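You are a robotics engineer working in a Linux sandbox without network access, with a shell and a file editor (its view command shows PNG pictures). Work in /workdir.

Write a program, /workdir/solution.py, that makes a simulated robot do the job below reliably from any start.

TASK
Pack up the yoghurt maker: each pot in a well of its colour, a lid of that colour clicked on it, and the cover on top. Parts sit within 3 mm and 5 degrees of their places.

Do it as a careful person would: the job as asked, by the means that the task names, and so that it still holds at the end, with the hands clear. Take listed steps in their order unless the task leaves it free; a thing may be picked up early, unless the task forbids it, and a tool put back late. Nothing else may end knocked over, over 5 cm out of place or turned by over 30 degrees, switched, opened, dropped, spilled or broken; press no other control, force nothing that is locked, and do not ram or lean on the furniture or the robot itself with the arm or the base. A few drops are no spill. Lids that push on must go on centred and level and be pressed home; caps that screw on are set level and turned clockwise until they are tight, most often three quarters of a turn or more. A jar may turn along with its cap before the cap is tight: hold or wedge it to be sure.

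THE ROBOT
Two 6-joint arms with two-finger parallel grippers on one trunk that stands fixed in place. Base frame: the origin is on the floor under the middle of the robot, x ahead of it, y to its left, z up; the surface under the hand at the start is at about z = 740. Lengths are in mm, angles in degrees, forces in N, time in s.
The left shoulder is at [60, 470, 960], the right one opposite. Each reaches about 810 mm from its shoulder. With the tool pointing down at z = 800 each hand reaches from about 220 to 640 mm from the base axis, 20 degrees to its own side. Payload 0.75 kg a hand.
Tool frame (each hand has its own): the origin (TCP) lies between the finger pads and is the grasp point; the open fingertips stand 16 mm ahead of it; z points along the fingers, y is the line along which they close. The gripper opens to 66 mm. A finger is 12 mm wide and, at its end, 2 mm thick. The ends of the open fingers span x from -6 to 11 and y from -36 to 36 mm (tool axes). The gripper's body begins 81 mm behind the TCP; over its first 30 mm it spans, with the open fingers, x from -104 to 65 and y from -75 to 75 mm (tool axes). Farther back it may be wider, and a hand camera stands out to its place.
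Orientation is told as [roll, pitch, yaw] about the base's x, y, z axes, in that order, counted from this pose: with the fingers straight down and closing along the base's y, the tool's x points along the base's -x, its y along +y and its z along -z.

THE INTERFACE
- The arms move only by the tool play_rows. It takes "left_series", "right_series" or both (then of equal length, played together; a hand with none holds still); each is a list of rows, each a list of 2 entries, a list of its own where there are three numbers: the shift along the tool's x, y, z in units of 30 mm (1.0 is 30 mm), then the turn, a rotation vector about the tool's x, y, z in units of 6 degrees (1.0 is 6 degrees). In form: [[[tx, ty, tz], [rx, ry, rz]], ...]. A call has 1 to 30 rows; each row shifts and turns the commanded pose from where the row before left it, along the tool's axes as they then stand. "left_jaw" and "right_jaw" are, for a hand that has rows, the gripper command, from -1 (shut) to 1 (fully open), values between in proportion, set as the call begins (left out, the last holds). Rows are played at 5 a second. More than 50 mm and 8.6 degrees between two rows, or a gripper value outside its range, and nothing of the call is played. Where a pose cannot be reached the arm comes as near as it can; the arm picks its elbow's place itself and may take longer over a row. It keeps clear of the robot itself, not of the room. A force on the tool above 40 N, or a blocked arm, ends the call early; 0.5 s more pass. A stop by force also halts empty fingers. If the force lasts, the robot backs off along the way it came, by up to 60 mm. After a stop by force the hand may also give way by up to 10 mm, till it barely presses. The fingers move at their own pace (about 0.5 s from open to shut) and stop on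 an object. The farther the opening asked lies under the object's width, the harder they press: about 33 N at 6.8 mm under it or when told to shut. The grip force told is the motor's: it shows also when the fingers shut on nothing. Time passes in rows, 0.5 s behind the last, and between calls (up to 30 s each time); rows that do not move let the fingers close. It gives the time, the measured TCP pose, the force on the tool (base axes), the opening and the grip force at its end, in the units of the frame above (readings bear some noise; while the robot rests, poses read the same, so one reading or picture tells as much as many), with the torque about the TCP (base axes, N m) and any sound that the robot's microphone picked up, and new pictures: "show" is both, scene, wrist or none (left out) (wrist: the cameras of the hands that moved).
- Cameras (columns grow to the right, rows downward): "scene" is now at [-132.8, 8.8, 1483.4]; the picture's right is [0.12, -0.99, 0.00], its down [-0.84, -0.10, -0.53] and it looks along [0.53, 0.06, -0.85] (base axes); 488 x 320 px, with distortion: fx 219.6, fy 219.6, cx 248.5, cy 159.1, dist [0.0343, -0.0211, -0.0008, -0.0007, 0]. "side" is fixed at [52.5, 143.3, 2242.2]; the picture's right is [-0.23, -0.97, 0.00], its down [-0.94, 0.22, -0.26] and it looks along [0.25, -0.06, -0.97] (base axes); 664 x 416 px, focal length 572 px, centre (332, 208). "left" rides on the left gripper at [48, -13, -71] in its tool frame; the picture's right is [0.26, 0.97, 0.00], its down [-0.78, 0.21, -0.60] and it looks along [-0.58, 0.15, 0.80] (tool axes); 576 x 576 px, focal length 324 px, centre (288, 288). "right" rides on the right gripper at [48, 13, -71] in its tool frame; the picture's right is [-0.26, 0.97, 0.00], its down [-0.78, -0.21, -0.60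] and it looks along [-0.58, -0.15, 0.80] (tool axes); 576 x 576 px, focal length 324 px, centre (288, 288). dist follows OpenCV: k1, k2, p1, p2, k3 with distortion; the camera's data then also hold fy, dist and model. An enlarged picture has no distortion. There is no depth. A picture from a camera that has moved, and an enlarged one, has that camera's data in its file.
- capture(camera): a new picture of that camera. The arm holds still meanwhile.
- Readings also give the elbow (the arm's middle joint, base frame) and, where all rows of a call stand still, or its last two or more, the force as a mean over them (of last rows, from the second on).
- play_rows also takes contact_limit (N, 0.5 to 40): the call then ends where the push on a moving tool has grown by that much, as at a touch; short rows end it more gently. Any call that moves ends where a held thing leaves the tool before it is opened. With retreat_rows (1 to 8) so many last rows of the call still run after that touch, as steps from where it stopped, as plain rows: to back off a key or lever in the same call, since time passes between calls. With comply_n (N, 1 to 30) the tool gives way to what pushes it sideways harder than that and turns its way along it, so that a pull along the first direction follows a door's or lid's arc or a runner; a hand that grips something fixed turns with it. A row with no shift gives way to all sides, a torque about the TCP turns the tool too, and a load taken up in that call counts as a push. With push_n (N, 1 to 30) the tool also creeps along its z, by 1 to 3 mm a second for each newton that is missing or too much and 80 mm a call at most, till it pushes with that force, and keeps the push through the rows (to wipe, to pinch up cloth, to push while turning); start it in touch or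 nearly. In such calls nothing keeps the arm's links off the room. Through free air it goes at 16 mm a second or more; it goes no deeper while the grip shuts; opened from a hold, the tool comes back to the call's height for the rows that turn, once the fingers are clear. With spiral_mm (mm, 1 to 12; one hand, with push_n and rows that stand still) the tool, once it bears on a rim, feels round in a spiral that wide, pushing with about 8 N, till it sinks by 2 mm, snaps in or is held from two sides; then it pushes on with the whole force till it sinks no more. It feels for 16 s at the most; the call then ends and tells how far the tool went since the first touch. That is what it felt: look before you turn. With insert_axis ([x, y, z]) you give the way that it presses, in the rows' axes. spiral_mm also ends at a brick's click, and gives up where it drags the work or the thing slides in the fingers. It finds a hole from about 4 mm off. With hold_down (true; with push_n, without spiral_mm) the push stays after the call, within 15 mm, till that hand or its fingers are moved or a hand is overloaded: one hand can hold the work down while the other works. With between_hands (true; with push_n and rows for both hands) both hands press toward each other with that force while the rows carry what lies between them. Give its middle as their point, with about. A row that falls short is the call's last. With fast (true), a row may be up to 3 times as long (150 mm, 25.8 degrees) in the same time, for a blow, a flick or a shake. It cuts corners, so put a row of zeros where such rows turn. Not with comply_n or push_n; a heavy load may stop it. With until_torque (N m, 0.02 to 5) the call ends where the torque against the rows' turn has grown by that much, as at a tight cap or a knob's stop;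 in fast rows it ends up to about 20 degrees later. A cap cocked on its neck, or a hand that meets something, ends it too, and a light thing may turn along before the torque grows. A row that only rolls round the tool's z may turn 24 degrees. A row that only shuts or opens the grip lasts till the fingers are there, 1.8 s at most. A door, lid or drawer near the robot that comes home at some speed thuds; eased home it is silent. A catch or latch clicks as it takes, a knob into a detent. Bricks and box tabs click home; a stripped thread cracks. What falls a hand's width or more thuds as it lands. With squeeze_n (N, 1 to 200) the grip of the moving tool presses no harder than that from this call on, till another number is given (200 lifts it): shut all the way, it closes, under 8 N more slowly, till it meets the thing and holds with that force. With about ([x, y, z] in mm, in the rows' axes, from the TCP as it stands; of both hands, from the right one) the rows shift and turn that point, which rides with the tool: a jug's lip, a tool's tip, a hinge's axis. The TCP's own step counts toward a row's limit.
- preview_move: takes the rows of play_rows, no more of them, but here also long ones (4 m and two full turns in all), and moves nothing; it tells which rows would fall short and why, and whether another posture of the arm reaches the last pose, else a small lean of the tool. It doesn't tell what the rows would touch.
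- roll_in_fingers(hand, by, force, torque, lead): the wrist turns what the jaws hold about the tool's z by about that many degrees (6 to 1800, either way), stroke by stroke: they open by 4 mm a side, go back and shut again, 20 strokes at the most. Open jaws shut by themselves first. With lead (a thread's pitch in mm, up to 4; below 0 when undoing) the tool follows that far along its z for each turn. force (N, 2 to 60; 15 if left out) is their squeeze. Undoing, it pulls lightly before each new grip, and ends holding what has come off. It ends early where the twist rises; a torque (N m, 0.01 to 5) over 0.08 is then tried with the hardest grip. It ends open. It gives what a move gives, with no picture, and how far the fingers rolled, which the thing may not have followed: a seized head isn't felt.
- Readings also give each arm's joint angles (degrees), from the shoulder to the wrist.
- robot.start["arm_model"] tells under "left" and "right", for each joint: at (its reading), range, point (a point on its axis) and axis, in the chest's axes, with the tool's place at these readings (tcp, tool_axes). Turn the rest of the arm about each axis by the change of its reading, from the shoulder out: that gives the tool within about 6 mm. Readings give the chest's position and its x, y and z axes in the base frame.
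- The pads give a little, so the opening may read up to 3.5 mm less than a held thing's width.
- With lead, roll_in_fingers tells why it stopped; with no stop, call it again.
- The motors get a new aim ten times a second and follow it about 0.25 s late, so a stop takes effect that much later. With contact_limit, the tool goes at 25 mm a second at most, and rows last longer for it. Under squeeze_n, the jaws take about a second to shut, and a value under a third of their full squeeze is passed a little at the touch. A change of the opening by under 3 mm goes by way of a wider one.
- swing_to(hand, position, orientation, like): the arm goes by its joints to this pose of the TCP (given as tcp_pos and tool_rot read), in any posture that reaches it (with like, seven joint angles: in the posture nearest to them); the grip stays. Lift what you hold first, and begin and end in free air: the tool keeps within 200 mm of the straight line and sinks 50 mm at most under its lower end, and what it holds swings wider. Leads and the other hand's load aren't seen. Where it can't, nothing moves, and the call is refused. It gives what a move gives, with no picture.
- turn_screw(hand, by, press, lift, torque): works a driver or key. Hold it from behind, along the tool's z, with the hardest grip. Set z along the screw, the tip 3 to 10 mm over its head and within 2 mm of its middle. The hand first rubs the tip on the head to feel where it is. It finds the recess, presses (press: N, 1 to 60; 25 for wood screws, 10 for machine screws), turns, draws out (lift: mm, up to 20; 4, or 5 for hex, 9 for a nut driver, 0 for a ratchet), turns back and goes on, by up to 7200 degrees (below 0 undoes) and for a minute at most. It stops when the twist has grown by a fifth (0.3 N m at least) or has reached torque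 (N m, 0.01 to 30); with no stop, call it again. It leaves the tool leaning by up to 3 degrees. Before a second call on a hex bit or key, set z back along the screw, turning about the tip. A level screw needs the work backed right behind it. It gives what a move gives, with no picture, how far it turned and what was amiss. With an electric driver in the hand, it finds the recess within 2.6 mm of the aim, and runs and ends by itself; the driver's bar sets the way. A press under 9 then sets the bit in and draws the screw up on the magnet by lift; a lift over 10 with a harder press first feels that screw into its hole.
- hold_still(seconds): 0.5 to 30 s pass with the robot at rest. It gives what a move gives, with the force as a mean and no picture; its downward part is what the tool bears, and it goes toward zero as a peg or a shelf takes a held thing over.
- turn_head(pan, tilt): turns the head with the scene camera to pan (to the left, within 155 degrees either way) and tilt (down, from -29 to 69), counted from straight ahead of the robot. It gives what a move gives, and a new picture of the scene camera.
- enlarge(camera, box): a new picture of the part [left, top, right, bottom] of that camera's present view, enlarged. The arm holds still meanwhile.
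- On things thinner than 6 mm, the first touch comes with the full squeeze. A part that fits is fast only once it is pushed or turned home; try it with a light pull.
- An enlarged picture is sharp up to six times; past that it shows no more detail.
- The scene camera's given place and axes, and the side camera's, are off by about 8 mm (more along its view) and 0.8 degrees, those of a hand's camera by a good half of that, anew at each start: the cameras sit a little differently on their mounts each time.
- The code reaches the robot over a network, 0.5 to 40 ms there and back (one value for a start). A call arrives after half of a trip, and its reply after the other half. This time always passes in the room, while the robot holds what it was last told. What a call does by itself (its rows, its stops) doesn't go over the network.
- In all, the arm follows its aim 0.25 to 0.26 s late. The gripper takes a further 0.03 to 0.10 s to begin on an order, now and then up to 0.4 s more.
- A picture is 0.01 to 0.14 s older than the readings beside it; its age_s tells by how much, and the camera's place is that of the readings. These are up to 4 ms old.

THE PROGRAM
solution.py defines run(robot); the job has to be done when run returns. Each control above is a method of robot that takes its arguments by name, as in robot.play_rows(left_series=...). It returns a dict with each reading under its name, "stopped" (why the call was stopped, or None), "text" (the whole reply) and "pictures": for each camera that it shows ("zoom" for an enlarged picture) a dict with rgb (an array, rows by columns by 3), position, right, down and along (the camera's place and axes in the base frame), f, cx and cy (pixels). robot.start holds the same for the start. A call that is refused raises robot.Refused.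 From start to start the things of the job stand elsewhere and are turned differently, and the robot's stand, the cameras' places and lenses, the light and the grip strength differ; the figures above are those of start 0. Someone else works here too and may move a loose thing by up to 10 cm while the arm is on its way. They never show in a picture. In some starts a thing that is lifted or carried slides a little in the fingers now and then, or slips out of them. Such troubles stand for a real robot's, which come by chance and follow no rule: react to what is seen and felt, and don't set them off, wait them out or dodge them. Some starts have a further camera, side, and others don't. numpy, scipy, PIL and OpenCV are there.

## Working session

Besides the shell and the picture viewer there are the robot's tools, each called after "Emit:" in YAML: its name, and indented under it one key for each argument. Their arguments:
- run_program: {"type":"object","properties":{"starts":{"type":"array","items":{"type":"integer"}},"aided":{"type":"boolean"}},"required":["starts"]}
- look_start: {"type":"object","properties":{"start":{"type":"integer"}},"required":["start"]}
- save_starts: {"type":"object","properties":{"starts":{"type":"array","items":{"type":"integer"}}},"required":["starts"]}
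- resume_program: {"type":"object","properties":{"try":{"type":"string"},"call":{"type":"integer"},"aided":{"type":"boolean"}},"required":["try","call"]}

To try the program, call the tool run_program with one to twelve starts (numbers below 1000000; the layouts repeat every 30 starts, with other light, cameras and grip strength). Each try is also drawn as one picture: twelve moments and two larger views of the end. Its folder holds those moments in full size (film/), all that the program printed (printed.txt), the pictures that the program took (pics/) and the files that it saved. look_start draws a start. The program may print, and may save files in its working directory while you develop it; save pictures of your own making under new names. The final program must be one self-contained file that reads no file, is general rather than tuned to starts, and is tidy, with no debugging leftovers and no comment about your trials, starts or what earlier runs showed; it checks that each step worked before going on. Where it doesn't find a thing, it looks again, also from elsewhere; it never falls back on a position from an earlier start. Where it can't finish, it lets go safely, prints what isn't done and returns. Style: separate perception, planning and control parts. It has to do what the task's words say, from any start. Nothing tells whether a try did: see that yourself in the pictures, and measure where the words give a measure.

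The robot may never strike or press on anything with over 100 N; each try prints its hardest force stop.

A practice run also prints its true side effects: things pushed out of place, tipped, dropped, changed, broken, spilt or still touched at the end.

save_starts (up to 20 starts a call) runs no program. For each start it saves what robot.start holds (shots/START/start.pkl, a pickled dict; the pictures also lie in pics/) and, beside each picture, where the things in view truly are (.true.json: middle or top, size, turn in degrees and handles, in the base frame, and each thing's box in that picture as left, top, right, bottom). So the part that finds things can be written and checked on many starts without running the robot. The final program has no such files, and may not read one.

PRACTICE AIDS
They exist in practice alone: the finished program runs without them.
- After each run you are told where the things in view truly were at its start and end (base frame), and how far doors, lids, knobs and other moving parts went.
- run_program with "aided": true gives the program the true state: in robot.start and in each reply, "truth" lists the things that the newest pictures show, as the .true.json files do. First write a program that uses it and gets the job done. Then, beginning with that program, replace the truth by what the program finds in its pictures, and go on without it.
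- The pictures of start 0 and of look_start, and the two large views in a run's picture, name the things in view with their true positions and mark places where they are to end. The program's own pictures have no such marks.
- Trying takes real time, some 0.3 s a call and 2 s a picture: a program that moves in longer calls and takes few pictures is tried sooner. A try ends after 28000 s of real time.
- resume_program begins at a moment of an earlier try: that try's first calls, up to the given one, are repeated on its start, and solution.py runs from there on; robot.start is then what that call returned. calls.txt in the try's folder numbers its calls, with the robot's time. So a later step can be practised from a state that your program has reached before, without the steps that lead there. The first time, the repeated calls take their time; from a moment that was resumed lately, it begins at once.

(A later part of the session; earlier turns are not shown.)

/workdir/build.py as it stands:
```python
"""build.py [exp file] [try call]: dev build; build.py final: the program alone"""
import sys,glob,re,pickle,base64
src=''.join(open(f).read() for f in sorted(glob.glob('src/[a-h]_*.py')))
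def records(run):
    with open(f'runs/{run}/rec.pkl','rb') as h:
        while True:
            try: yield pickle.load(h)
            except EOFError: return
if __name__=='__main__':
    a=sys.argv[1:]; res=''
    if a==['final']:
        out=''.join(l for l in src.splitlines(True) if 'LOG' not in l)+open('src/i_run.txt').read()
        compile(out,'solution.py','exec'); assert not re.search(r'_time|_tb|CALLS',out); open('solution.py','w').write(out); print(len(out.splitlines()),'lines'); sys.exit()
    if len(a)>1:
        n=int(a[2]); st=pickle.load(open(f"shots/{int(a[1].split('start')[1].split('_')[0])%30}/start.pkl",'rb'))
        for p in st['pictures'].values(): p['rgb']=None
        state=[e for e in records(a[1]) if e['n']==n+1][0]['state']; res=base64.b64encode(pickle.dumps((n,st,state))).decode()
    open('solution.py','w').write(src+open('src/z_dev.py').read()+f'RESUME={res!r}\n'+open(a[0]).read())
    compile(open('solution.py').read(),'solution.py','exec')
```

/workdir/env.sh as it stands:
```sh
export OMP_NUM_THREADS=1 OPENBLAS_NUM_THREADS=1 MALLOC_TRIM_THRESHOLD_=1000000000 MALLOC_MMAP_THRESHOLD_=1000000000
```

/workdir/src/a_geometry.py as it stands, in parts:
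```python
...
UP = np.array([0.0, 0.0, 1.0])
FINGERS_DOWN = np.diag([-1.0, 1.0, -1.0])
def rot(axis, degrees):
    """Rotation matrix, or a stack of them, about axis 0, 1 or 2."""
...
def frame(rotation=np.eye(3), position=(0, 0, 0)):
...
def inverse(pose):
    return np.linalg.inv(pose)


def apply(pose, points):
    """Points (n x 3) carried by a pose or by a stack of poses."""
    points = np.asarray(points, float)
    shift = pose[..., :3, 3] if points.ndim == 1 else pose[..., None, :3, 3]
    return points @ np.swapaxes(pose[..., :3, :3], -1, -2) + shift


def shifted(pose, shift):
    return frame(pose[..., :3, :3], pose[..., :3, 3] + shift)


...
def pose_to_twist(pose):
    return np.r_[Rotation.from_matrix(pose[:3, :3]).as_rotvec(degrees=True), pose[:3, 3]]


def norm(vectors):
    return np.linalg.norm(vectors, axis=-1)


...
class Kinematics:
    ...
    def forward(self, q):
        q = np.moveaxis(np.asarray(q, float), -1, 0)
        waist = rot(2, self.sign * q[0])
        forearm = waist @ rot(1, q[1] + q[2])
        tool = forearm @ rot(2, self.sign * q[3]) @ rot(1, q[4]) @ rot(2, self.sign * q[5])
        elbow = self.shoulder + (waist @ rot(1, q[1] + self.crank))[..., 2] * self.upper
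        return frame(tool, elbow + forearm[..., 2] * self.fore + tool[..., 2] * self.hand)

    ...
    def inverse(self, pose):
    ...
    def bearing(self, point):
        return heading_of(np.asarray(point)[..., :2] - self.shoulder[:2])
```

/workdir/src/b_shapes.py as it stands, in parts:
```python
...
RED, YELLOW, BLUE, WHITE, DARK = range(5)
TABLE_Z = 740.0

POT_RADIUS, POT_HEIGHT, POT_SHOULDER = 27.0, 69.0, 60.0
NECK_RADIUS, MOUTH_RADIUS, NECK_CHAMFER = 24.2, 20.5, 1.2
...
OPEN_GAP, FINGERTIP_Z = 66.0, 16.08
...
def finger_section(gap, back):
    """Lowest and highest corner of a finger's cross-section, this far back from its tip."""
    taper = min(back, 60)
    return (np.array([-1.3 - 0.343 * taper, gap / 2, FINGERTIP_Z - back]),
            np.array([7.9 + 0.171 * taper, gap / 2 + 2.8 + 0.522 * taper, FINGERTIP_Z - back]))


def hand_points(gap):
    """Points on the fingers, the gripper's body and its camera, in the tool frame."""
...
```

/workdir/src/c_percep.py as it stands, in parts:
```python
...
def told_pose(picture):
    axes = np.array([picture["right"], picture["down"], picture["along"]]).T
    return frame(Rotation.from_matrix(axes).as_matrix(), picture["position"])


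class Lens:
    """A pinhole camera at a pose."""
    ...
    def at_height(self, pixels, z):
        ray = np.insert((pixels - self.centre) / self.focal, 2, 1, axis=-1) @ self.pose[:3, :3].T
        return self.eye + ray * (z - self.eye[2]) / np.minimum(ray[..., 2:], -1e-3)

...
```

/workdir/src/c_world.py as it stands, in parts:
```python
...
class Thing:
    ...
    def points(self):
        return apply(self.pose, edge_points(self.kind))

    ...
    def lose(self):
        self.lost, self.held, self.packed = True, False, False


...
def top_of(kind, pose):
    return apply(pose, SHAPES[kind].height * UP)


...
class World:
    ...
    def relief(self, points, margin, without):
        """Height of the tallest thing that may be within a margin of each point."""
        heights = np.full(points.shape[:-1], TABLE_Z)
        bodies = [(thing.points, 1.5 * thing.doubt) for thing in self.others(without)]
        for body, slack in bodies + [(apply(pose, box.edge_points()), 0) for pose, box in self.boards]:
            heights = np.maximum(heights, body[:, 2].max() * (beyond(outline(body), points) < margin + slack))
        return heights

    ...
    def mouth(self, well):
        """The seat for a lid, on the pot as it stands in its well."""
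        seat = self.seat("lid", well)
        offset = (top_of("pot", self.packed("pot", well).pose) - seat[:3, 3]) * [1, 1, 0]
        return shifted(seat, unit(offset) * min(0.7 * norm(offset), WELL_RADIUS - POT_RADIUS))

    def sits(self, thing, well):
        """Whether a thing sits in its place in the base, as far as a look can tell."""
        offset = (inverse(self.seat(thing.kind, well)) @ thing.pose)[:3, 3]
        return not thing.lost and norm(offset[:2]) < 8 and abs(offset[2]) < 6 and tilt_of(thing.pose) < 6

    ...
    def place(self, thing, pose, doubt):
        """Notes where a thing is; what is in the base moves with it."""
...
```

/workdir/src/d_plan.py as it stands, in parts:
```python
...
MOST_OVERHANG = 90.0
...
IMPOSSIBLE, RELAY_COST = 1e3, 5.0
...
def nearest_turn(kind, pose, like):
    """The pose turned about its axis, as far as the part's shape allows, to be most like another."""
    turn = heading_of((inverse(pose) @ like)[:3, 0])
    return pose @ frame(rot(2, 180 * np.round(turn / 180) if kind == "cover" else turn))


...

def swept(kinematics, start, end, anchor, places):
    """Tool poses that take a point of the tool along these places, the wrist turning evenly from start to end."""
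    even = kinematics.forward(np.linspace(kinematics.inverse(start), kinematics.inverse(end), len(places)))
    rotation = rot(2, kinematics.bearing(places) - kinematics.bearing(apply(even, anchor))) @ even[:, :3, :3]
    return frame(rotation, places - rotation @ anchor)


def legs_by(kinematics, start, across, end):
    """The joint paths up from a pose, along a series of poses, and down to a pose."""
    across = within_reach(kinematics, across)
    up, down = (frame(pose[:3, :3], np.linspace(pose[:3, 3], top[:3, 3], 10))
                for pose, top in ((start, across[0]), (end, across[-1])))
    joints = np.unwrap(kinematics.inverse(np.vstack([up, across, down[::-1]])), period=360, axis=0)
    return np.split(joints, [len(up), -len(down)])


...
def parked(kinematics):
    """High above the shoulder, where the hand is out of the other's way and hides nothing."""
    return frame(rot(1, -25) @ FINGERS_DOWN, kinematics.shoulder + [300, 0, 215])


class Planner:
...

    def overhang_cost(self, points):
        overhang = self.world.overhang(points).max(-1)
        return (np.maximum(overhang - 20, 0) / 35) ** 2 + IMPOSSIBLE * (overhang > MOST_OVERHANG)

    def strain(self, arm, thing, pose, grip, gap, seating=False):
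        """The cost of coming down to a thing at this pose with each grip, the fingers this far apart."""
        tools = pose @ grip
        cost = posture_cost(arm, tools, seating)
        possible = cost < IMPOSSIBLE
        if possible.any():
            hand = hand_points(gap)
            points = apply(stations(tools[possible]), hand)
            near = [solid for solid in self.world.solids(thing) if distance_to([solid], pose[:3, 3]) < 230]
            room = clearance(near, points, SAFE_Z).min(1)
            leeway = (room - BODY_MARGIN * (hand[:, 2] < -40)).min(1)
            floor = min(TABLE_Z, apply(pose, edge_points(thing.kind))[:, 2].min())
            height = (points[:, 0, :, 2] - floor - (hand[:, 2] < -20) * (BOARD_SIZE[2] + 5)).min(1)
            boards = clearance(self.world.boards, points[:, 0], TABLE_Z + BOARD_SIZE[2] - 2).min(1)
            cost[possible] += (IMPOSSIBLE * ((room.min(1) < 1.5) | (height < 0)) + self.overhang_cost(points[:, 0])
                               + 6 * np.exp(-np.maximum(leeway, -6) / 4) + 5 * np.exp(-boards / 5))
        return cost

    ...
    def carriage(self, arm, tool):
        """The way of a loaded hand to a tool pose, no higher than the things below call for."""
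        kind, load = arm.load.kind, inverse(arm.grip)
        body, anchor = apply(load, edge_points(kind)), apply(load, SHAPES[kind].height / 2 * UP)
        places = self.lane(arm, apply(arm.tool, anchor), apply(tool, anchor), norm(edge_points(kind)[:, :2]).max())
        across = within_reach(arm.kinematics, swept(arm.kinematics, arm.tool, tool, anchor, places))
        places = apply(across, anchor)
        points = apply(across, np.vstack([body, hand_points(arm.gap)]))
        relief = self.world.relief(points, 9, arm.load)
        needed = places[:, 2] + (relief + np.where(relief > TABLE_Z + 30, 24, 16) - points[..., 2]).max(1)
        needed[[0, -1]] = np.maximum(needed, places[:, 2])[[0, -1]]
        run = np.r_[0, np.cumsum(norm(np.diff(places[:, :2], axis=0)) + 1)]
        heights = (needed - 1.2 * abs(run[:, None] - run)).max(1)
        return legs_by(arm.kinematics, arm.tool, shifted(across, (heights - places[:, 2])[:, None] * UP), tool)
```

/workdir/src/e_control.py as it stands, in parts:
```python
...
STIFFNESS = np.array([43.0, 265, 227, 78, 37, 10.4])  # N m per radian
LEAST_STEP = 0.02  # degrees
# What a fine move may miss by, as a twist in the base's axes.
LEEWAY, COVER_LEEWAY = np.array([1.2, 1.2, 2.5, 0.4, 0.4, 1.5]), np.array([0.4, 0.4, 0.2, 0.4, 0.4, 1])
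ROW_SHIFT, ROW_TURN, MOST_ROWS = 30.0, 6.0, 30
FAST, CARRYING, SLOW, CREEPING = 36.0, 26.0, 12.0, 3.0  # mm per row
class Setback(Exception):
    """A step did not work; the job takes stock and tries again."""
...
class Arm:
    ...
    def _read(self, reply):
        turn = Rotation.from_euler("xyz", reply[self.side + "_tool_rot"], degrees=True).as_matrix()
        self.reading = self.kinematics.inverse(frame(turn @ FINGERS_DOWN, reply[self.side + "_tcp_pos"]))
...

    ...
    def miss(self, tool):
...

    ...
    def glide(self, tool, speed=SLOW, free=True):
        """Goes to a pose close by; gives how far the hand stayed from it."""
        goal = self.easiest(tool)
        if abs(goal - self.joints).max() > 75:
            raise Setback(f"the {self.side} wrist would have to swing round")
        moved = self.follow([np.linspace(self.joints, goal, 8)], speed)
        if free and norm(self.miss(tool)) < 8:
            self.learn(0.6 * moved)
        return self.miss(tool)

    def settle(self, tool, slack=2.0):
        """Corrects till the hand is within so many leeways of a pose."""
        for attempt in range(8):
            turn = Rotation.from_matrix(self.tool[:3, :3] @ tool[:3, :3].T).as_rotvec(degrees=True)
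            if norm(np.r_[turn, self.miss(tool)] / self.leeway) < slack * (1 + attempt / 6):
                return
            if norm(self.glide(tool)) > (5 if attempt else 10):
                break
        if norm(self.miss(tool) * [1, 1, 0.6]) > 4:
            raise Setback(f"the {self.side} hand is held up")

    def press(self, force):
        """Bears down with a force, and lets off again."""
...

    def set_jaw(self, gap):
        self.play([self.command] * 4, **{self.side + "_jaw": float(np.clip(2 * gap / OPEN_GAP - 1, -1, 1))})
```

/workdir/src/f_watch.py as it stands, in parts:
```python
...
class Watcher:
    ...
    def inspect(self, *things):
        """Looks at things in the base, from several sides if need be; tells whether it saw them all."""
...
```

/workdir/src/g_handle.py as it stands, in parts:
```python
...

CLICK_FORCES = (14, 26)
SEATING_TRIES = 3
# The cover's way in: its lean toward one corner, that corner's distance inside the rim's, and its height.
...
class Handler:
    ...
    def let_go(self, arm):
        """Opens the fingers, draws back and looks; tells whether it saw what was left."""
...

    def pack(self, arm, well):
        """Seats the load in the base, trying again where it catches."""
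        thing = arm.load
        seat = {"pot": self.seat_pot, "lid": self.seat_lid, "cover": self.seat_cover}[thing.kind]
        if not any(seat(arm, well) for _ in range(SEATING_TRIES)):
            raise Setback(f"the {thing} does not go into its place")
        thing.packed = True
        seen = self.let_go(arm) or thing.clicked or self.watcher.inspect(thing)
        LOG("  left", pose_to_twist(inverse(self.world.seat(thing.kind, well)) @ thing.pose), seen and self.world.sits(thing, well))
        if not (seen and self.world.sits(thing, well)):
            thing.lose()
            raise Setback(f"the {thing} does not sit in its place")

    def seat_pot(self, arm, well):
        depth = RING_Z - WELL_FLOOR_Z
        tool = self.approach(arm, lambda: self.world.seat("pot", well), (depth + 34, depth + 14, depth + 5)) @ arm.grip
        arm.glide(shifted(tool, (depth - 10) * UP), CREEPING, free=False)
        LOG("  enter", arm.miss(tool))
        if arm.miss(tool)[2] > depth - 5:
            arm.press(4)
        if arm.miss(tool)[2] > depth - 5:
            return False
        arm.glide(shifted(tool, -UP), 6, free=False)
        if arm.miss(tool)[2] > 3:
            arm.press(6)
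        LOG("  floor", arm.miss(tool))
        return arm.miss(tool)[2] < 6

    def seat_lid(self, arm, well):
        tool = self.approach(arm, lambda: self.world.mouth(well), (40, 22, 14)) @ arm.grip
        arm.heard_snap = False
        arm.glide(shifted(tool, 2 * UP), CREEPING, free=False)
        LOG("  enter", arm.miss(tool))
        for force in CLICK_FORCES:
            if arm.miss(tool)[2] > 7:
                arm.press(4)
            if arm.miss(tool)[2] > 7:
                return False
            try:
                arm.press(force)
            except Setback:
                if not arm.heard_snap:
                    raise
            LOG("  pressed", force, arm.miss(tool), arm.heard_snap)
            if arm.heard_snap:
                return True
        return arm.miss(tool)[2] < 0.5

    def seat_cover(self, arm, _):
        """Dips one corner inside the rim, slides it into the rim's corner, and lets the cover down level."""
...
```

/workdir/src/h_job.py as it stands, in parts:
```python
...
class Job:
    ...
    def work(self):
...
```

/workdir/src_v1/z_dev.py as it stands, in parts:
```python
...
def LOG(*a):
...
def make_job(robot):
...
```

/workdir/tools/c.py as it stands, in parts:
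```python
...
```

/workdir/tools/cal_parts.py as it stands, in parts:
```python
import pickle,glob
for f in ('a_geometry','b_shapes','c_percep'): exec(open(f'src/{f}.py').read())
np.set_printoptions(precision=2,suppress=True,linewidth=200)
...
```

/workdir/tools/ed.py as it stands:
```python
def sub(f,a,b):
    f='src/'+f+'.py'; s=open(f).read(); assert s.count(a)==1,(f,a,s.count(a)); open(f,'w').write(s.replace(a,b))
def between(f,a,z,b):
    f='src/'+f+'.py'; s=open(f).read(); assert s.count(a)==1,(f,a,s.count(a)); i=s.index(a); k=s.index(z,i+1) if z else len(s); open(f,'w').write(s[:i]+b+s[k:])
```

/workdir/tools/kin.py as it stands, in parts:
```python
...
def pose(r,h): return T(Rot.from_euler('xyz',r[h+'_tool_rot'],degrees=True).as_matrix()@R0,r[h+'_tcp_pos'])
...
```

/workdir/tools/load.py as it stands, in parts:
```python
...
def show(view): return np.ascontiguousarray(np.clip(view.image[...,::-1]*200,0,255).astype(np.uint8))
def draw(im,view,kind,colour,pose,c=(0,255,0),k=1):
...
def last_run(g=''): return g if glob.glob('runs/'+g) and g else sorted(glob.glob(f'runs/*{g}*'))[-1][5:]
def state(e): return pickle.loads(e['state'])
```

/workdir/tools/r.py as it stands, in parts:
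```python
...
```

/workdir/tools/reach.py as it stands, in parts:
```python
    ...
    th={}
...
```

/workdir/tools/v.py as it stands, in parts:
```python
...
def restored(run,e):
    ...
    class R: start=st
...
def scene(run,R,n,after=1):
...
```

```bash
cd /workdir && . ./env.sh && cat > tools/m2.py <<'E'
"""m2.py run a b: joints, command and reading"""
exec(open('tools/v.py').read().split("if __name__")[0])
for a in sys.argv[1:]:
    run,lo,hi=a.split(':'); run=last_run(run); R={e['n']:e for e in records(run)}; print(run)
    for n in range(int(lo),int(hi)+1):
        e=R[n]; kw=e['kw']; s='left' if 'left_series' in kw else 'right' if 'right_series' in kw else None
        if not s: continue
        A=state(R.get(n+1,e))['arms'][s=='right']
        print(n,s[0],len(kw[s+'_series']),'P' if 'show' in kw else 'J' if s+'_jaw' in kw else ' ',np.array(e[s+'_tcp_pos']),'F',np.array(e[s+'_wrist_force']).round(0),'q',A['reading'].round(1),'c-q',(A['command']-A['reading']).round(2),A['way'].astype(int))
E
python tools/m2.py 025_start13:50:55 025_start14:110:115 025_start14:341:345 025_start14:487:491 025_start17:139:143 025_start19:346:350 025_start20:217:222
```

```text
025_start13
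50 r 4 J [ 606.8 -101.2  894.5] F [-10.  -8.  -0.] q [35.4 51.3 44.1 -5.3 58.1 -3.7] c-q [ 0.29 -0.77 -0.91 -0.11  0.05 -0.1 ] [ 1  1 -1 -1 -1  1]
51 r 6   [633.9 -79.4 838.4] F [-12.  -9.   2.] q [35.3 59.3 41.8 -5.2 45.  -4. ] c-q [ 0.35 -1.18  1.35 -0.19 -0.7   0.35] [ 1  1 -1 -1 -1  1]
52 r 1 P [634.  -79.3 838.4] F [-12.  -9.   2.] q [35.3 59.4 41.7 -5.2 45.1 -4. ] c-q [ 0.35 -1.24  1.45 -0.2  -0.75  0.36] [ 1  1 -1 -1  1  1]
53 r 2   [632.8 -80.8 837.5] F [6. 4. 1.] q [35.3 59.2 42.  -5.6 45.4 -3.7] c-q [ 0.31 -1.07  1.11  0.04  0.2   0.15] [-1  1  1  1 -1 -1]
54 r 6   [638.2 -77.2 807.5] F [-1.  1.  3.] q [35.1 62.2 42.6 -4.7 39.8 -4.6] c-q [-0.08 -1.19  2.25 -0.33 -0.89  0.21] [-1  1  1  1  1 -1]
55 r 4   [636.4 -76.  806.1] F [1. 1. 1.] q [35.  62.2 42.8 -3.8 39.8 -5.9] c-q [-0.07 -1.19  1.18 -0.24  0.16  0.08] [-1  1  1  1  1 -1]
025_start14
110 l 4   [508.9  82.8 864.1] F [-9.  9. -2.] q [40.8 45.9 57.  -0.1 64.5  1.1] c-q [ 0.33 -0.36 -1.22 -0.08  0.21  0.23] [ 1  1 -1 -1  1  1]
111 l 1 P [509.   82.6 864.1] F [-10.   7.  -2.] q [40.8 46.  56.9 -0.1 64.5  1.1] c-q [ 0.32 -0.41 -1.12 -0.08  0.16  0.22] [ 1  1 -1 -1 -1  1]
112 l 4   [511.7  80.1 857.7] F [-4.  4.  1.] q [40.8 47.  56.2 -0.1 63.9  1.1] c-q [ 0.32 -0.58 -0.4  -0.1  -0.08  0.27] [ 1  1 -1 -1  1  1]
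113 l 4   [508.4  82.4 849.8] F [-6.  7.  0.] q [40.9 47.7 56.2 -0.2 64.7  1.2] c-q [ 0.29 -0.71 -0.39 -0.06 -0.06  0.23] [ 1  1 -1  1 -1 -1]
114 l 2   [508.3  80.6 849.5] F [-4.  3.  1.] q [41.1 48.  55.8 -0.5 64.7  1.3] c-q [ 0.09 -0.94 -0.03  0.16 -0.16 -0.29] [ 1  1 -1 -1  1  1]
115 l 2   [511.5  79.1 855.3] F [-10.   9.  -1.] q [41.1 48.  54.7 -0.7 65.2  1.5] c-q [ 0.1  -0.97 -0.61 -0.07 -0.01  0.35] [-1  1  1  1 -1 -1]
025_start14
341 l 5   [432.9  11.7 863.7] F [-9. 12. -1.] q [50.9 52.4 44.  -0.1 78.2  1.1] c-q [ 0.28 -0.81 -0.23 -0.05 -0.19  0.22] [ 1  1 -1 -1 -1  1]
342 l 1 P [432.9  11.5 863.8] F [-9. 11. -0.] q [50.9 52.3 44.1 -0.1 78.1  1.1] c-q [ 0.27 -0.74 -0.35 -0.05 -0.04  0.21] [-1  1  1  1 -1 -1]
343 l 4   [433.3  10.1 856.1] F [-6.  7. -0.] q [51.  53.1 44.1 -0.1 77.3  0.9] c-q [-0.31 -1.51  0.44  0.05 -0.38 -0.13] [-1 -1  1  1 -1  1]
344 l 2   [432.1  11.7 849.7] F [ 10. -12.  -0.] q [50.9 52.1 47.4  0.  74.5  0.8] c-q [-0.29 -2.28 -0.21  0.02  0.15  0.34] [-1 -1  1 -1  1  1]
345 l 4   [430.7  13.8 851. ] F [-0. -0. -3.] q [50.9 51.9 47.5 -0.  75.2  1.3] c-q [-0.29 -2.2  -0.33 -0.06 -0.11  0.14] [-1  1  1 -1 -1  1]
025_start14
487 r 5   [431.8 149.4 867.5] F [-10. -14.   0.] q [58.6 63.6 30.1  2.2 46.5  0.8] c-q [-0.29 -1.11 -0.37  0.17 -0.28 -0.36] [-1  1 -1  1  1 -1]
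488 r 1 P [431.9 149.4 867.6] F [ -9. -14.  -0.] q [58.6 63.5 30.3  2.2 46.3  0.8] c-q [-0.29 -0.99 -0.63  0.16 -0.04 -0.34] [-1  1 -1  1 -1 -1]
489 r 4   [430.5 150.1 858.6] F [-4. -4.  0.] q [58.6 64.5 29.8  2.9 46.3  0. ] c-q [-0.28 -0.99 -0.06 -0.07 -0.06 -0.08] [-1  1 -1 -1  1  1]
490 r 2   [429.6 148.8 855.2] F [-4. -8.  0.] q [58.6 64.9 29.3  2.9 47.2  0.1] c-q [-0.28 -1.41  0.46 -0.15 -0.19  0.32] [-1  1 -1 -1  1  1]
491 r 2   [432.5 151.2 867.7] F [-10. -15.  -0.] q [58.5 65.3 26.5  2.9 48.7  0.1] c-q [-0.16 -1.77  1.29 -0.34 -1.06  0.47] [-1  1 -1 -1  1  1]
025_start17
139 r 17   [320.9  13.9 818. ] F [ -6. -11.  -1.] q [60.5 48.5 60.2  3.4 70.9 21.9] c-q [ 0.28 -0.6  -0.93  0.05  0.03  0.22] [ 1  1 -1  1  1  1]
140 r 1 P [320.9  14.  818. ] F [ -5. -11.  -1.] q [60.5 48.6 60.2  3.4 70.9 21.9] c-q [ 0.27 -0.62 -0.89  0.05  0.01  0.21] [ 1  1 -1  1 -1  1]
141 r 4   [322.6  17.5 808.7] F [-5. -9.  0.] q [60.5 49.9 59.4  3.5 69.9 22. ] c-q [ 0.27 -0.71 -0.1  -0.04 -0.21  0.19] [ 1  1 -1 -1  1 -1]
142 r 2   [321.4  15.  804.2] F [ -6. -11.  -0.] q [60.5 50.4 59.4  3.4 70.4 21.9] c-q [ 0.27 -0.72 -0.1  -0.05 -0.01 -0.21] [ 1  1 -1 -1  1  1]
143 r 2   [323.7  20.9 811.7] F [ -6. -11.   0.] q [60.5 50.6 57.5  3.6 71.2 21.9] c-q [ 0.25 -0.91 -0.41 -0.23 -0.13  0.22] [ 1  1 -1 -1  1  1]
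025_start19
346 l 1 P [437.5  78.6 863. ] F [-6.  7.  0.] q [47.  46.8 54.6 -2.6 81.4 -6. ] c-q [-0.23 -0.47 -1.52 -0.04  0.26 -0.09] [-1  1 -1  1 -1  1]
347 l 4   [438.   77.5 857.6] F [-1.  0.  2.] q [46.9 47.4 54.6 -2.3 80.8 -5.9] c-q [-0.19 -0.44 -1.55 -0.01  0.16  0.22] [-1  1 -1 -1  1 -1]
348 l 2   [437.7  78.  856.3] F [-2.  2.  1.] q [46.9 47.6 54.5 -2.4 81.  -5.9] c-q [-0.19 -0.53 -1.44 -0.06  0.12 -0.24] [-1  1 -1 -1  1 -1]
349 l 2   [436.4  80.9 851.7] F [-7.  6.  1.] q [46.9 48.  54.7 -2.6 81.4 -6. ] c-q [-0.16 -0.66 -1.65  0.16  0.02 -0.19] [ 1 -1  1 -1 -1  1]
350 l 3   [434.1  81.8 849.1] F [ 10. -10.  -1.] q [47.1 47.1 56.8 -2.9 79.7 -5.8] c-q [ 0.28 -2.03 -0.29 -0.05 -0.17  0.23] [-1 -1 -1  1  1  1]
025_start20
217 r 6   [689.8 -62.2 827.1] F [-13.  -9.   3.] q [33.1 65.2 44.5 -2.5 11.8  3.4] c-q [ 0.24 -0.86 -0.93  0.21 -0.26 -0.32] [ 1  1 -1 -1 -1  1]
218 r 1 P [689.9 -62.1 827.2] F [-13.  -8.   3.] q [33.1 65.2 44.4 -2.5 11.8  3.4] c-q [ 0.23 -0.89 -0.84  0.21 -0.31 -0.32] [ 1  1 -1 -1 -1  1]
219 r 3   [692.3 -63.3 828.8] F [-5. -4.  3.] q [33.1 65.4 43.7 -5.7 12.1  5.8] c-q [ 0.23 -1.11 -0.18 -0.09 -0.16  0.33] [ 1  1 -1 -1 -1  1]
220 r 7   [692.8 -61.  793.6] F [-10.  -8.   5.] q [33.1 70.2 41.4 -5.6  8.9  5.7] c-q [ 0.19 -1.01 -0.53 -0.87 -0.27  1.13] [ 1 -1 -1 -1  1  1]
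221 r 4   [693.8 -64.7 792.5] F [ 7.  7. -5.] q [ 33.1  70.1  41.4 -11.1   9.7  11.4] c-q [ 0.21 -2.68 -0.6   0.64  0.19 -0.45] [-1 -1  1  1 -1 -1]
222 r 4   [693.  -63.9 792.2] F [14. 10. -5.] q [32.8 69.9 42.5 -3.1  7.9  3.3] c-q [-0.23 -2.58 -0.06  0.79 -0.08 -1.01] [-1 -1  1  1 -1 -1]
```

View /workdir/start0/pics/000_side.png

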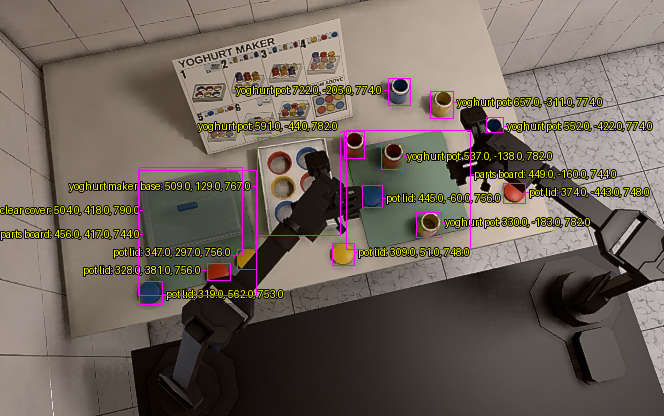

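```bash
cd /workdir && . ./env.sh && ./L 025_start16 | awk '$1>=331 && $1<=360'; python tools/r.py 025_start16 346 356 | cut -c1-170; python tools/c.py 025_start16:343:lid 025_start16:345:lid 025_start16:357:lid 025_start16:381:lid; cat runs/025_start16/printed.txt; ls runs/025_start16; python - <<'E'
exec(open('tools/load.py').read())
s=pickle.load(open('shots/0/start.pkl','rb')); p=s['pictures']['side']; L=Lens(p,told_pose(p))
for z in (800,833): print(z,L.at_height(np.array([[132.,350],[540,258]]),z))
print(740,L.at_height(np.array([[68.,337],[560,228]]),740))
E
```

```text
331   look 0.2s 2 yellow lid [-0.1  0.   0.3]
331   left [ -0.34  -0.13 153.84   0.54  -0.78  -0.47] True
331 MOVE left yellow lid 0 False 2.78 -10.00
333   look 0.1s 1 yellow lid [ 0.4 -1.4  1.6]
336   look 0.2s 1 yellow lid [ 0.   0.  -0.2]
339   gap 56.10 [ 1.44 -0.89 -0.86] [303.75 329.95 739.93] 0.02
341   in hand [-0.06  0.12 -0.    0.26  0.17  0.23] (0.83 0.90) 56.10
341   look 0.2s 0 UNSEEN base
343   in hand [-0.08  0.41  0.   -0.1  -0.04  0.1 ] (0.80 0.91) 56.10
343   look 0.2s 0 UNSEEN base
347   settled 3 [-0.46  0.5  -1.93]
348   enter [ 1.76 -0.59  6.73]
350   pressed 14 [ 1.96 -0.03  3.49] False
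352   pressed 26 [-0.5   1.97 -5.88] False
357   look 0.2s 2 yellow lid [0.  0.4 0. ]
357   left [ -2.3    0.98 158.73  -0.59  -1.64  -5.88] True
357 MOVE left blue lid 3 False 2.12 -0.00
359   look 0.1s 1 blue lid [-1.7 -0.3 -0.1] tilt 6
346 l 2 {} 621.6 [430.0, 201.9, 853.2] [-4.5, 8.8, -13.6] F [1.2, -1.1, 1.7] gap 56.1 23.8  
347 l 2 {} 622.6 [430.5, 203.0, 853.1] [-4.2, 8.7, -13.5] F [-2.2, 1.0, -0.6] gap 56.1 22.5  
348 l 6 {} 624.3 [432.8, 202.0, 847.8] [-4.3, 8.6, -13.7] F [-3.8, 1.0, 5.4] gap 56.1 23.0  
349 l 7 {} 626.3 [433.3, 202.3, 844.0] [-4.3, 8.7, -13.7] F [-4.0, 2.4, 15.2] gap 56.1 22.6  
350 l 2 {} 627.2 [433.1, 202.5, 844.5] [-4.2, 8.9, -13.7] F [-8.1, 4.7, 0.9] gap 56.1 23.0  
351 l 10 {} 629.7 [434.1, 202.2, 833.2] [-4.3, 8.7, -13.9] F [0.5, -0.7, 16.5] gap 55.8 22.1  
352 l 2 {} 630.7 [430.9, 204.3, 834.9] [-3.9, 9.8, -14.0] F [-1.5, 1.1, -2.5] gap 55.8 21.8  
353 l 4 {'left_jaw': 0.9090909090909092} 632.0 [431.0, 203.9, 835.2] [-4.0, 9.7, -14.0] F [1.6, -1.4, -3.3] gap 63.0 0.0  
354 l 5 {} 633.5 [430.8, 204.3, 859.9] [-4.1, 9.8, -14.4] F [-1.8, 0.7, -3.6] gap 63.0 0.0  
355 l 4 {'left_jaw': 1.0} 634.9 [430.7, 203.6, 860.7] [-4.2, 9.9, -14.4] F [-0.4, 0.6, -3.7] gap 65.7 0.0  
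356 l 6 {} 636.6 [441.6, 198.3, 926.6] [-3.8, 10.1, -15.7] F [-0.4, 0.0, -3.8] gap 65.7 0.0  
calls.txt
film
film.png
log.txt
pics
printed.txt
rec.pkl
solution.py
800 [[ 182.8   614.64  800.  ]
 [ 174.79 -430.81  800.  ]]
833 [[ 179.82  603.85  833.  ]
 [ 171.99 -417.67  833.  ]]
740 [[ 257.39  789.73  740.  ]
 [ 245.6  -533.01  740.  ]]Traceback (most recent call last):
  File "/workdir/tools/c.py", line 5, in <module>
    g,n,kind=a.split(':'); run=last_run(g); R=cache.get(run) or cache.setdefault(run,{e['n']:e for e in records(run)}); j,arm,v=scene(run,R,int(n)); im=show(v); plain=im.copy()
                                                                                                                                ~~~~~^^^^^^^^^^^^^^
  File "<string>", line 8, in scene
IndexError: list index out of range
```

View /workdir/views/a.png

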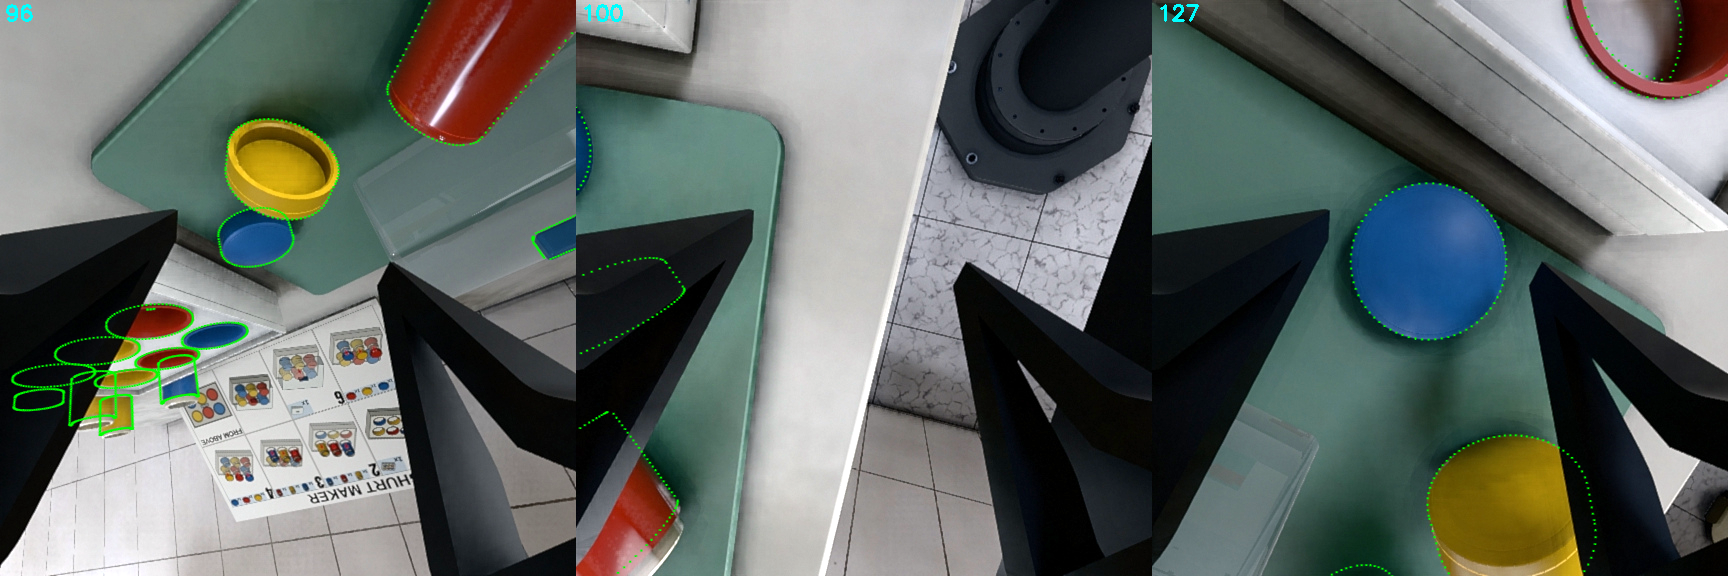

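```bash
cd /workdir && . ./env.sh && python tools/c.py 025_start16:341:lid 025_start16:343:lid 025_start16:357:lid 025_start16:331:lid && cat > /tmp/a.py <<'E'
import glob,re,numpy as np
rows=[]
for d in sorted(glob.glob('runs/02[0-5]*')):
    L=open(d+'/log.txt').read().split('\n')
    for i,l in enumerate(L):
        if 'pressed' in l:
            v=re.findall(r'-?\d+\.\d*',l); ent=[x for x in L[max(0,i-2):i] if 'enter' in x]
            rows.append((d[5:],int(l.split()[0]),int(l.split()[2]),float(v[-1]),'True' in l,float(re.findall(r'-?\d+\.\d*',ent[-1])[-1]) if ent else np.nan))
print(len(rows)); s=np.array([r[3] for r in rows if r[4]]); print('snapped depth',np.percentile(s,[0,5,25,50,75,95,100])); e=np.array([r[5] for r in rows if r[4]]); print('enter',np.nanpercentile(e,[0,5,25,50,75,95,100]))
for r in rows:
    if not r[4] or r[2]>14: print(r)
E
python /tmp/a.py
```

```text
134
snapped depth [-4.61  -1.146 -0.59  -0.32   0.     0.522  1.55 ]
enter [-0.18   0.454  2.     3.19   6.24   7.458  9.34 ]
('020_start0', 410, 14, 3.23, False, 7.94)
('020_start0', 412, 26, 0.41, True, 7.94)
('021_start1', 377, 14, -0.08, False, 3.09)
('021_start1', 379, 26, -0.67, False, 3.09)
('021_start1', 412, 14, -0.33, False, 2.35)
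('021_start1', 414, 26, -0.83, False, 2.35)
('022_start8', 284, 14, 2.53, False, 7.03)
('022_start8', 286, 26, -1.15, True, 7.03)
('025_start16', 350, 14, 3.49, False, 6.73)
('025_start16', 352, 26, -5.88, False, 6.73)
('025_start19', 327, 14, 1.46, False, 7.9)
('025_start19', 329, 26, 0.66, True, 7.9)
```

View /workdir/views/a.png

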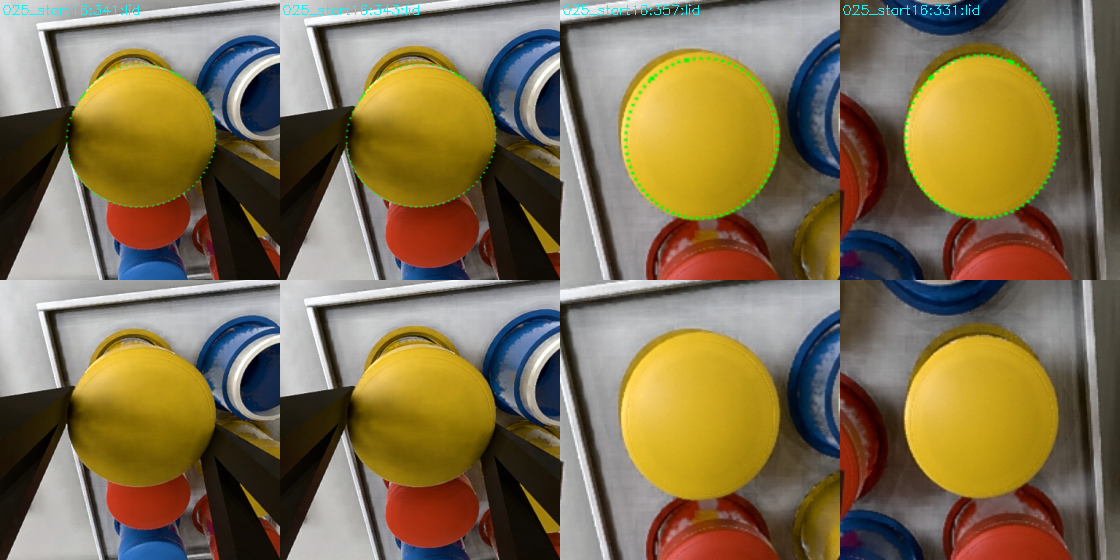

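```bash
cd /workdir && . ./env.sh && cat > /tmp/a.py <<'E'
exec(open('tools/v.py').read().split("if __name__")[0])
for run,n,s in (('025_start14',461,1),('023_start11',98,0)):
    R={e['n']:e for e in records(run)}; j=restored(run,R[n]); arm=j.arms[s]; arm._read(R[n]); H=hand_points(arm.gap); P=apply(arm.kinematics.forward(arm.reading),H)
    i=np.argsort(P[:,0]+1000*(P[:,2]>900))[:6]; print(np.c_[H[i],P[i]])
# least x of low hand points in all runs
for d in sorted(glob.glob('runs/025*')):
    run=d[5:]; R={e['n']:e for e in records(run)}; j=restored(run,R[1]); best=(999,)
    for n,e in R.items():
        if e['call']!='play_rows': continue
        for arm in j.arms:
            arm._read(e); P=apply(arm.kinematics.forward(arm.reading),hand_points(60)); P=P[P[:,2]<850]
            if len(P): best=min(best,(P[:,0].min().round(),n,P[P[:,0].argmin(),2].round()))
    print(run,best)
E
python /tmp/a.py
```

```text
[[-104.     32.   -115.    173.31   19.63  842.02]
 [-104.     40.    -81.    182.37    8.11  810.31]
 [-104.     32.    -81.    185.62   15.41  810.61]
 [-104.      0.   -115.    186.32   48.83  843.21]
 [-104.     20.    -81.    190.51   26.37  811.05]
 [-104.      0.    -81.    198.64   44.62  811.8 ]]
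[[ 30.    75.   -81.   166.62 432.16 878.83]
 [  0.    75.   -81.   169.11 459.52 866.77]
 [-30.    75.   -81.   171.6  486.87 854.72]
 [ 18.16  66.87 -58.92 179.12 433.81 855.71]
 [ -1.86  66.87 -58.92 180.78 452.07 847.66]
 [-21.88  66.87 -58.92 182.44 470.32 839.61]]
025_start12 (np.float64(213.0), 301, np.float64(844.0))
025_start13 (np.float64(181.0), 159, np.float64(831.0))
025_start14 (np.float64(173.0), 461, np.float64(842.0))
025_start15 (np.float64(288.0), 291, np.float64(847.0))
025_start16 (np.float64(227.0), 365, np.float64(844.0))
025_start17 (np.float64(193.0), 455, np.float64(834.0))
025_start18 (np.float64(273.0), 214, np.float64(830.0))
025_start19 (np.float64(234.0), 341, np.float64(828.0))
025_start20 (np.float64(240.0), 322, np.float64(845.0))
025_start21 (np.float64(269.0), 54, np.float64(828.0))
025_start22 (np.float64(237.0), 268, np.float64(835.0))
025_start23 (np.float64(258.0), 270, np.float64(836.0))
```

```bash
cd /workdir && . ./env.sh && cat > /tmp/a.py <<'E'
exec(open('tools/load.py').read())
F=[]
for d in sorted(glob.glob('runs/02[25]*')):
    for e in records(d[5:]):
        if 'show' in e['kw']: s='left' if 'left_series' in e['kw'] else 'right'; F.append(e[s+'_wrist_force'])
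print(np.percentile(F,[0,.1,1,50,99,99.9,100],axis=0).T,len(F))
E
python /tmp/a.py; cat > /tmp/e.py <<'E'
import sys; sys.path[:0]=['tools']
from ed import *
between('d_plan','def swept(','def legs_by(','''def swept(kinematics, start, end, anchor, places):
    """Tool poses that take a point of the tool along these places, the wrist turning evenly from start to end.

    Where the way makes the forearm steeper, the hand bows with it, so that the wrist never straightens and flips.
    """
    even = np.linspace(kinematics.inverse(start), kinematics.inverse(end), len(places))
    tools, outward = kinematics.forward(even), rot(2, kinematics.bearing(places))
    attitude = rot(2, -kinematics.bearing(apply(tools, anchor))) @ tools[:, :3, :3]
    steeper = (kinematics.inverse(frame(outward @ attitude, places - outward @ attitude @ anchor)) - even)[:, 1:3].sum(1)
    spare = np.maximum(even[:, 4] * np.cos(np.radians(even[:, 3])) - 14, 0)
    rotation = outward @ rot(1, np.maximum(steeper - spare, 0)) @ attitude
    return frame(rotation, places - rotation @ anchor)


''')
between('d_plan','    def overhang_cost(self, points):','    def strain(','''    def edge_cost(self, points):
        """The cost of the hand's points sticking out over the table's edges, or over the robot's own stand."""
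        overhang = self.world.overhang(points).max(-1)
        fouls = ((points[..., 0] < STAND_FRONT) & (points[..., 2] < STAND_TOP + 20)).any(-1)
        return (np.maximum(overhang - 20, 0) / 35) ** 2 + IMPOSSIBLE * ((overhang > MOST_OVERHANG) | fouls)

''')
s=open('src/d_plan.py').read().replace('self.overhang_cost(','self.edge_cost('); open('src/d_plan.py','w').write(s)
sub('b_shapes','TABLE_Z = 740.0\n','TABLE_Z = 740.0\nSTAND_FRONT, STAND_TOP = 198.0, 850.0  # the robot\'s own stand, with a margin\n')
sub('c_world','heights = np.full(points.shape[:-1], TABLE_Z)\n        bodies','heights = np.where(points[..., 0] < STAND_FRONT, STAND_TOP, TABLE_Z)\n        bodies')
sub('e_control','if norm(self.glide(tool)) > (5 if attempt else 10):','if norm(self.glide(tool)) > 15:')
sub('e_control','''        if free and norm(self.miss(tool)) < 8:
''','''        if free and self.reply[self.side + "_wrist_force"][2] > BLOCKING_FORCE:
            raise Setback(f"the {self.side} hand has come down on something")
        if free and norm(self.miss(tool)) < 8:
''')
sub('e_control','LEAST_STEP = 0.02  # degrees\n','LEAST_STEP = 0.02  # degrees\nBLOCKING_FORCE = 16.0  # more than the joints\' friction can feign\n')
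sub('e_control','''    def set_jaw(self, gap):''','''    def unflip(self):
        """Brings a wrist that has flipped over back to its usual posture, well above the table."""
        if self.reply[self.side + "_joint angles"][5] < 0:
            goal = parked(self.kinematics)
            self._read(self.robot.swing_to(
                hand=self.side, position=goal[:3, 3].tolist(), like=np.insert(self.kinematics.inverse(goal), 2, 0).tolist(),
                orientation=Rotation.from_matrix(goal[:3, :3] @ FINGERS_DOWN).as_euler("xyz", degrees=True).tolist()))
            self.command, self.way = self.kinematics.inverse(goal), np.zeros(6)

    def set_jaw(self, gap):''')
between('g_handle','    def pack(self, arm, well):','    def seat_pot(','''    def pack(self, arm, well):
        """Seats the load in the base, trying again where it catches."""
        thing = arm.load
        seat = {"pot": self.seat_pot, "lid": self.seat_lid, "cover": self.seat_cover}[thing.kind]
        if not any(seat(arm, well) for _ in range(SEATING_TRIES)):
            raise Setback(f"the {thing} does not go into its place")
        attitude = arm.tool[:3, :3]
        if thing.kind == "lid":
            arm.grip = inverse(nearest_turn("lid", self.world.mouth(well), thing.pose)) @ arm.tool
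        thing.packed = thing.kind != "lid" or arm.heard_snap
        seen = self.let_go(arm) or thing.kind == "lid" or self.watcher.inspect(thing)
        if thing.kind == "lid" and not thing.packed:
            self.push_home(arm, thing, well, attitude)
        LOG("  left", pose_to_twist(inverse(self.world.seat(thing.kind, well)) @ thing.pose), seen and self.world.sits(thing, well))
        if not (seen and thing.packed and self.world.sits(thing, well)):
            thing.lose()
            raise Setback(f"the {thing} does not sit in its place")

''')
sub('g_handle','''        return arm.miss(tool)[2] < 0.5

''','''        return arm.miss(tool)[2] < 4

    def push_home(self, arm, lid, well, attitude):
        """Presses with the fingertips on the middle of a lid that did not click in the grip."""
        seat = self.world.mouth(well)
        tip = min(np.array(finger_section(0, 0)) * [1, 0, 1], key=lambda corner: (attitude @ corner)[2])
        tool = frame(attitude, top_of("lid", seat) - attitude @ tip)
        arm.set_jaw(PUSHING_GAP)
        arm.glide(shifted(tool, 14 * UP))
        arm.settle(shifted(tool, 14 * UP), 4)
        arm.glide(tool, CREEPING, free=False)
        arm.press(PUSHING_FORCE)
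        LOG("  pushed", arm.miss(tool), arm.heard_snap)
        if arm.heard_snap or arm.miss(tool)[2] < 0.5:
            self.world.place(lid, seat, 1)
            lid.packed = True
        arm.glide(shifted(tool, 25 * UP))
        arm.set_jaw(OPEN_GAP)

''')
sub('g_handle','CLICK_FORCES = (14, 26)\n','CLICK_FORCES = (14, 22)\nPUSHING_FORCE, PUSHING_GAP = 24, 20.0\n')
sub('g_handle','''        load = arm.load
        if load and arm.gap > 4:
            return
''','''        load = arm.load
        arm.unflip()
        if load and arm.gap > 4:
            return
''')
E
python /tmp/e.py
cat > sc2.py <<'E'
def run(robot):
    global MOST_STEPS
    MOST_STEPS=3
    j=make_job(robot); j.upset=True
    try: j.work()
    except Exception: LOG(_tb.format_exc()); print('CRASH')
E
python build.py sc2.py 025_start21 224
```

```text
[[-16.5  -15.28 -13.57  -0.5   10.7   13.3   15.  ]
 [-15.6  -15.28 -13.27   0.1   12.6   14.4   14.9 ]
 [ -6.6   -6.03  -5.    -0.3    3.5    3.85   4.2 ]] 1733
```

Emit:
resume_program:
  try: "025_start21"
  call: 224

```text
start 21: the program ran to its end; ended at 584 s after 49 calls; force stops 0; side effects: none; picture: runs/026_start21/film.png
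truly, at the start (base frame, mm): yoghurt maker base middle [519.0, 130.0, 767.0], turned -90.0 degrees; yoghurt pot middle [499.0, -252.0, 782.0], turned -90.0 degrees; yoghurt pot middle [762.0, -260.0, 774.0], turned 66.0 degrees; yoghurt pot middle [599.0, -381.0, 774.0], turned -43.0 degrees; yoghurt pot middle [594.0, -252.0, 782.0], turned -90.0 degrees; yoghurt pot middle [368.0, -115.0, 782.0], turned 165.0 degrees; yoghurt pot middle [687.0, -160.0, 774.0], turned 61.0 degrees; clear cover middle [550.0, 412.0, 790.0], turned -91.0 degrees; pot lid middle [403.0, 316.0, 756.0], turned 82.0 degrees; pot lid middle [492.0, -85.0, 756.0], turned -174.0 degrees; pot lid middle [397.0, 480.0, 756.0], turned -178.0 degrees; pot lid middle [531.0, -163.0, 756.0], turned 175.0 degrees; pot lid middle [381.0, -316.0, 753.0], turned 176.0 degrees; pot lid middle [365.0, 93.0, 748.0], turned -65.0 degrees; parts board middle [499.0, -160.0, 744.0], turned -90.0 degrees; parts board middle [502.0, 413.0, 744.0], turned -91.0 degrees
truly, at the end (base frame, mm): yoghurt maker base middle [519.0, 130.0, 767.0], turned -90.0 degrees; yoghurt pot middle [398.0, -60.0, 782.0], turned -66.0 degrees; yoghurt pot middle [481.0, 130.0, 796.0], turned -45.0 degrees; yoghurt pot middle [558.0, 201.0, 796.0], turned -91.0 degrees; yoghurt pot middle [481.0, 60.0, 796.0], turned -83.0 degrees; yoghurt pot middle [558.0, 130.0, 796.0], turned -168.0 degrees; yoghurt pot middle [558.0, 60.0, 796.0], turned 101.0 degrees; clear cover middle [550.0, 412.0, 790.0], turned -91.0 degrees; pot lid middle [403.0, 316.0, 756.0], turned 82.0 degrees; pot lid middle [492.0, -85.0, 756.0], turned -174.0 degrees; pot lid middle [397.0, 480.0, 756.0], turned -178.0 degrees; pot lid middle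 [531.0, -163.0, 756.0], turned 175.0 degrees; pot lid middle [381.0, -316.0, 753.0], turned 176.0 degrees; pot lid middle [365.0, 93.0, 748.0], turned -65.0 degrees
```

```bash
cd /workdir && . ./env.sh && sed -i 's/BLOCKING_FORCE = 16.0/BLOCKING_FORCE = 12.0/' src/e_control.py && cat > tools/v2.py <<'E'
"""v2.py run:n ...: pictures with the map before (magenta) and after (green)"""
exec(open('tools/v.py').read().split("if __name__")[0])
ims=[]
for a in sys.argv[1:]:
    g,n=a.split(':'); n=int(n); run=last_run(g); R={e['n']:e for e in records(run)}
    j,arm,v=scene(run,R,n); j0=restored(run,R[n]); im=show(v)
    for jj,c in ((j0,(255,0,255)),(j,(0,255,0))):
        for t in [jj.world.base,*jj.world.things]:
            if apply(inverse(v.pose),t.pose[:3,3])[2]>30 and not t.lost: draw(im,v,t.kind,t.colour,t.pose,c)
    cv2.putText(im,a,(5,20),0,.7,(255,255,0),2); ims.append(im)
while len(ims)%3 and len(ims)>3: ims.append(ims[0]*0)
cv2.imwrite('views/a.png',np.vstack([np.hstack(ims[i:i+3]) for i in range(0,len(ims),3)]))
E
python tools/v2.py 025_start15:230 025_start18:104 025_start20:247 025_start16:46 025_start21:99 025_start22:105
```

```text
(no output)
```

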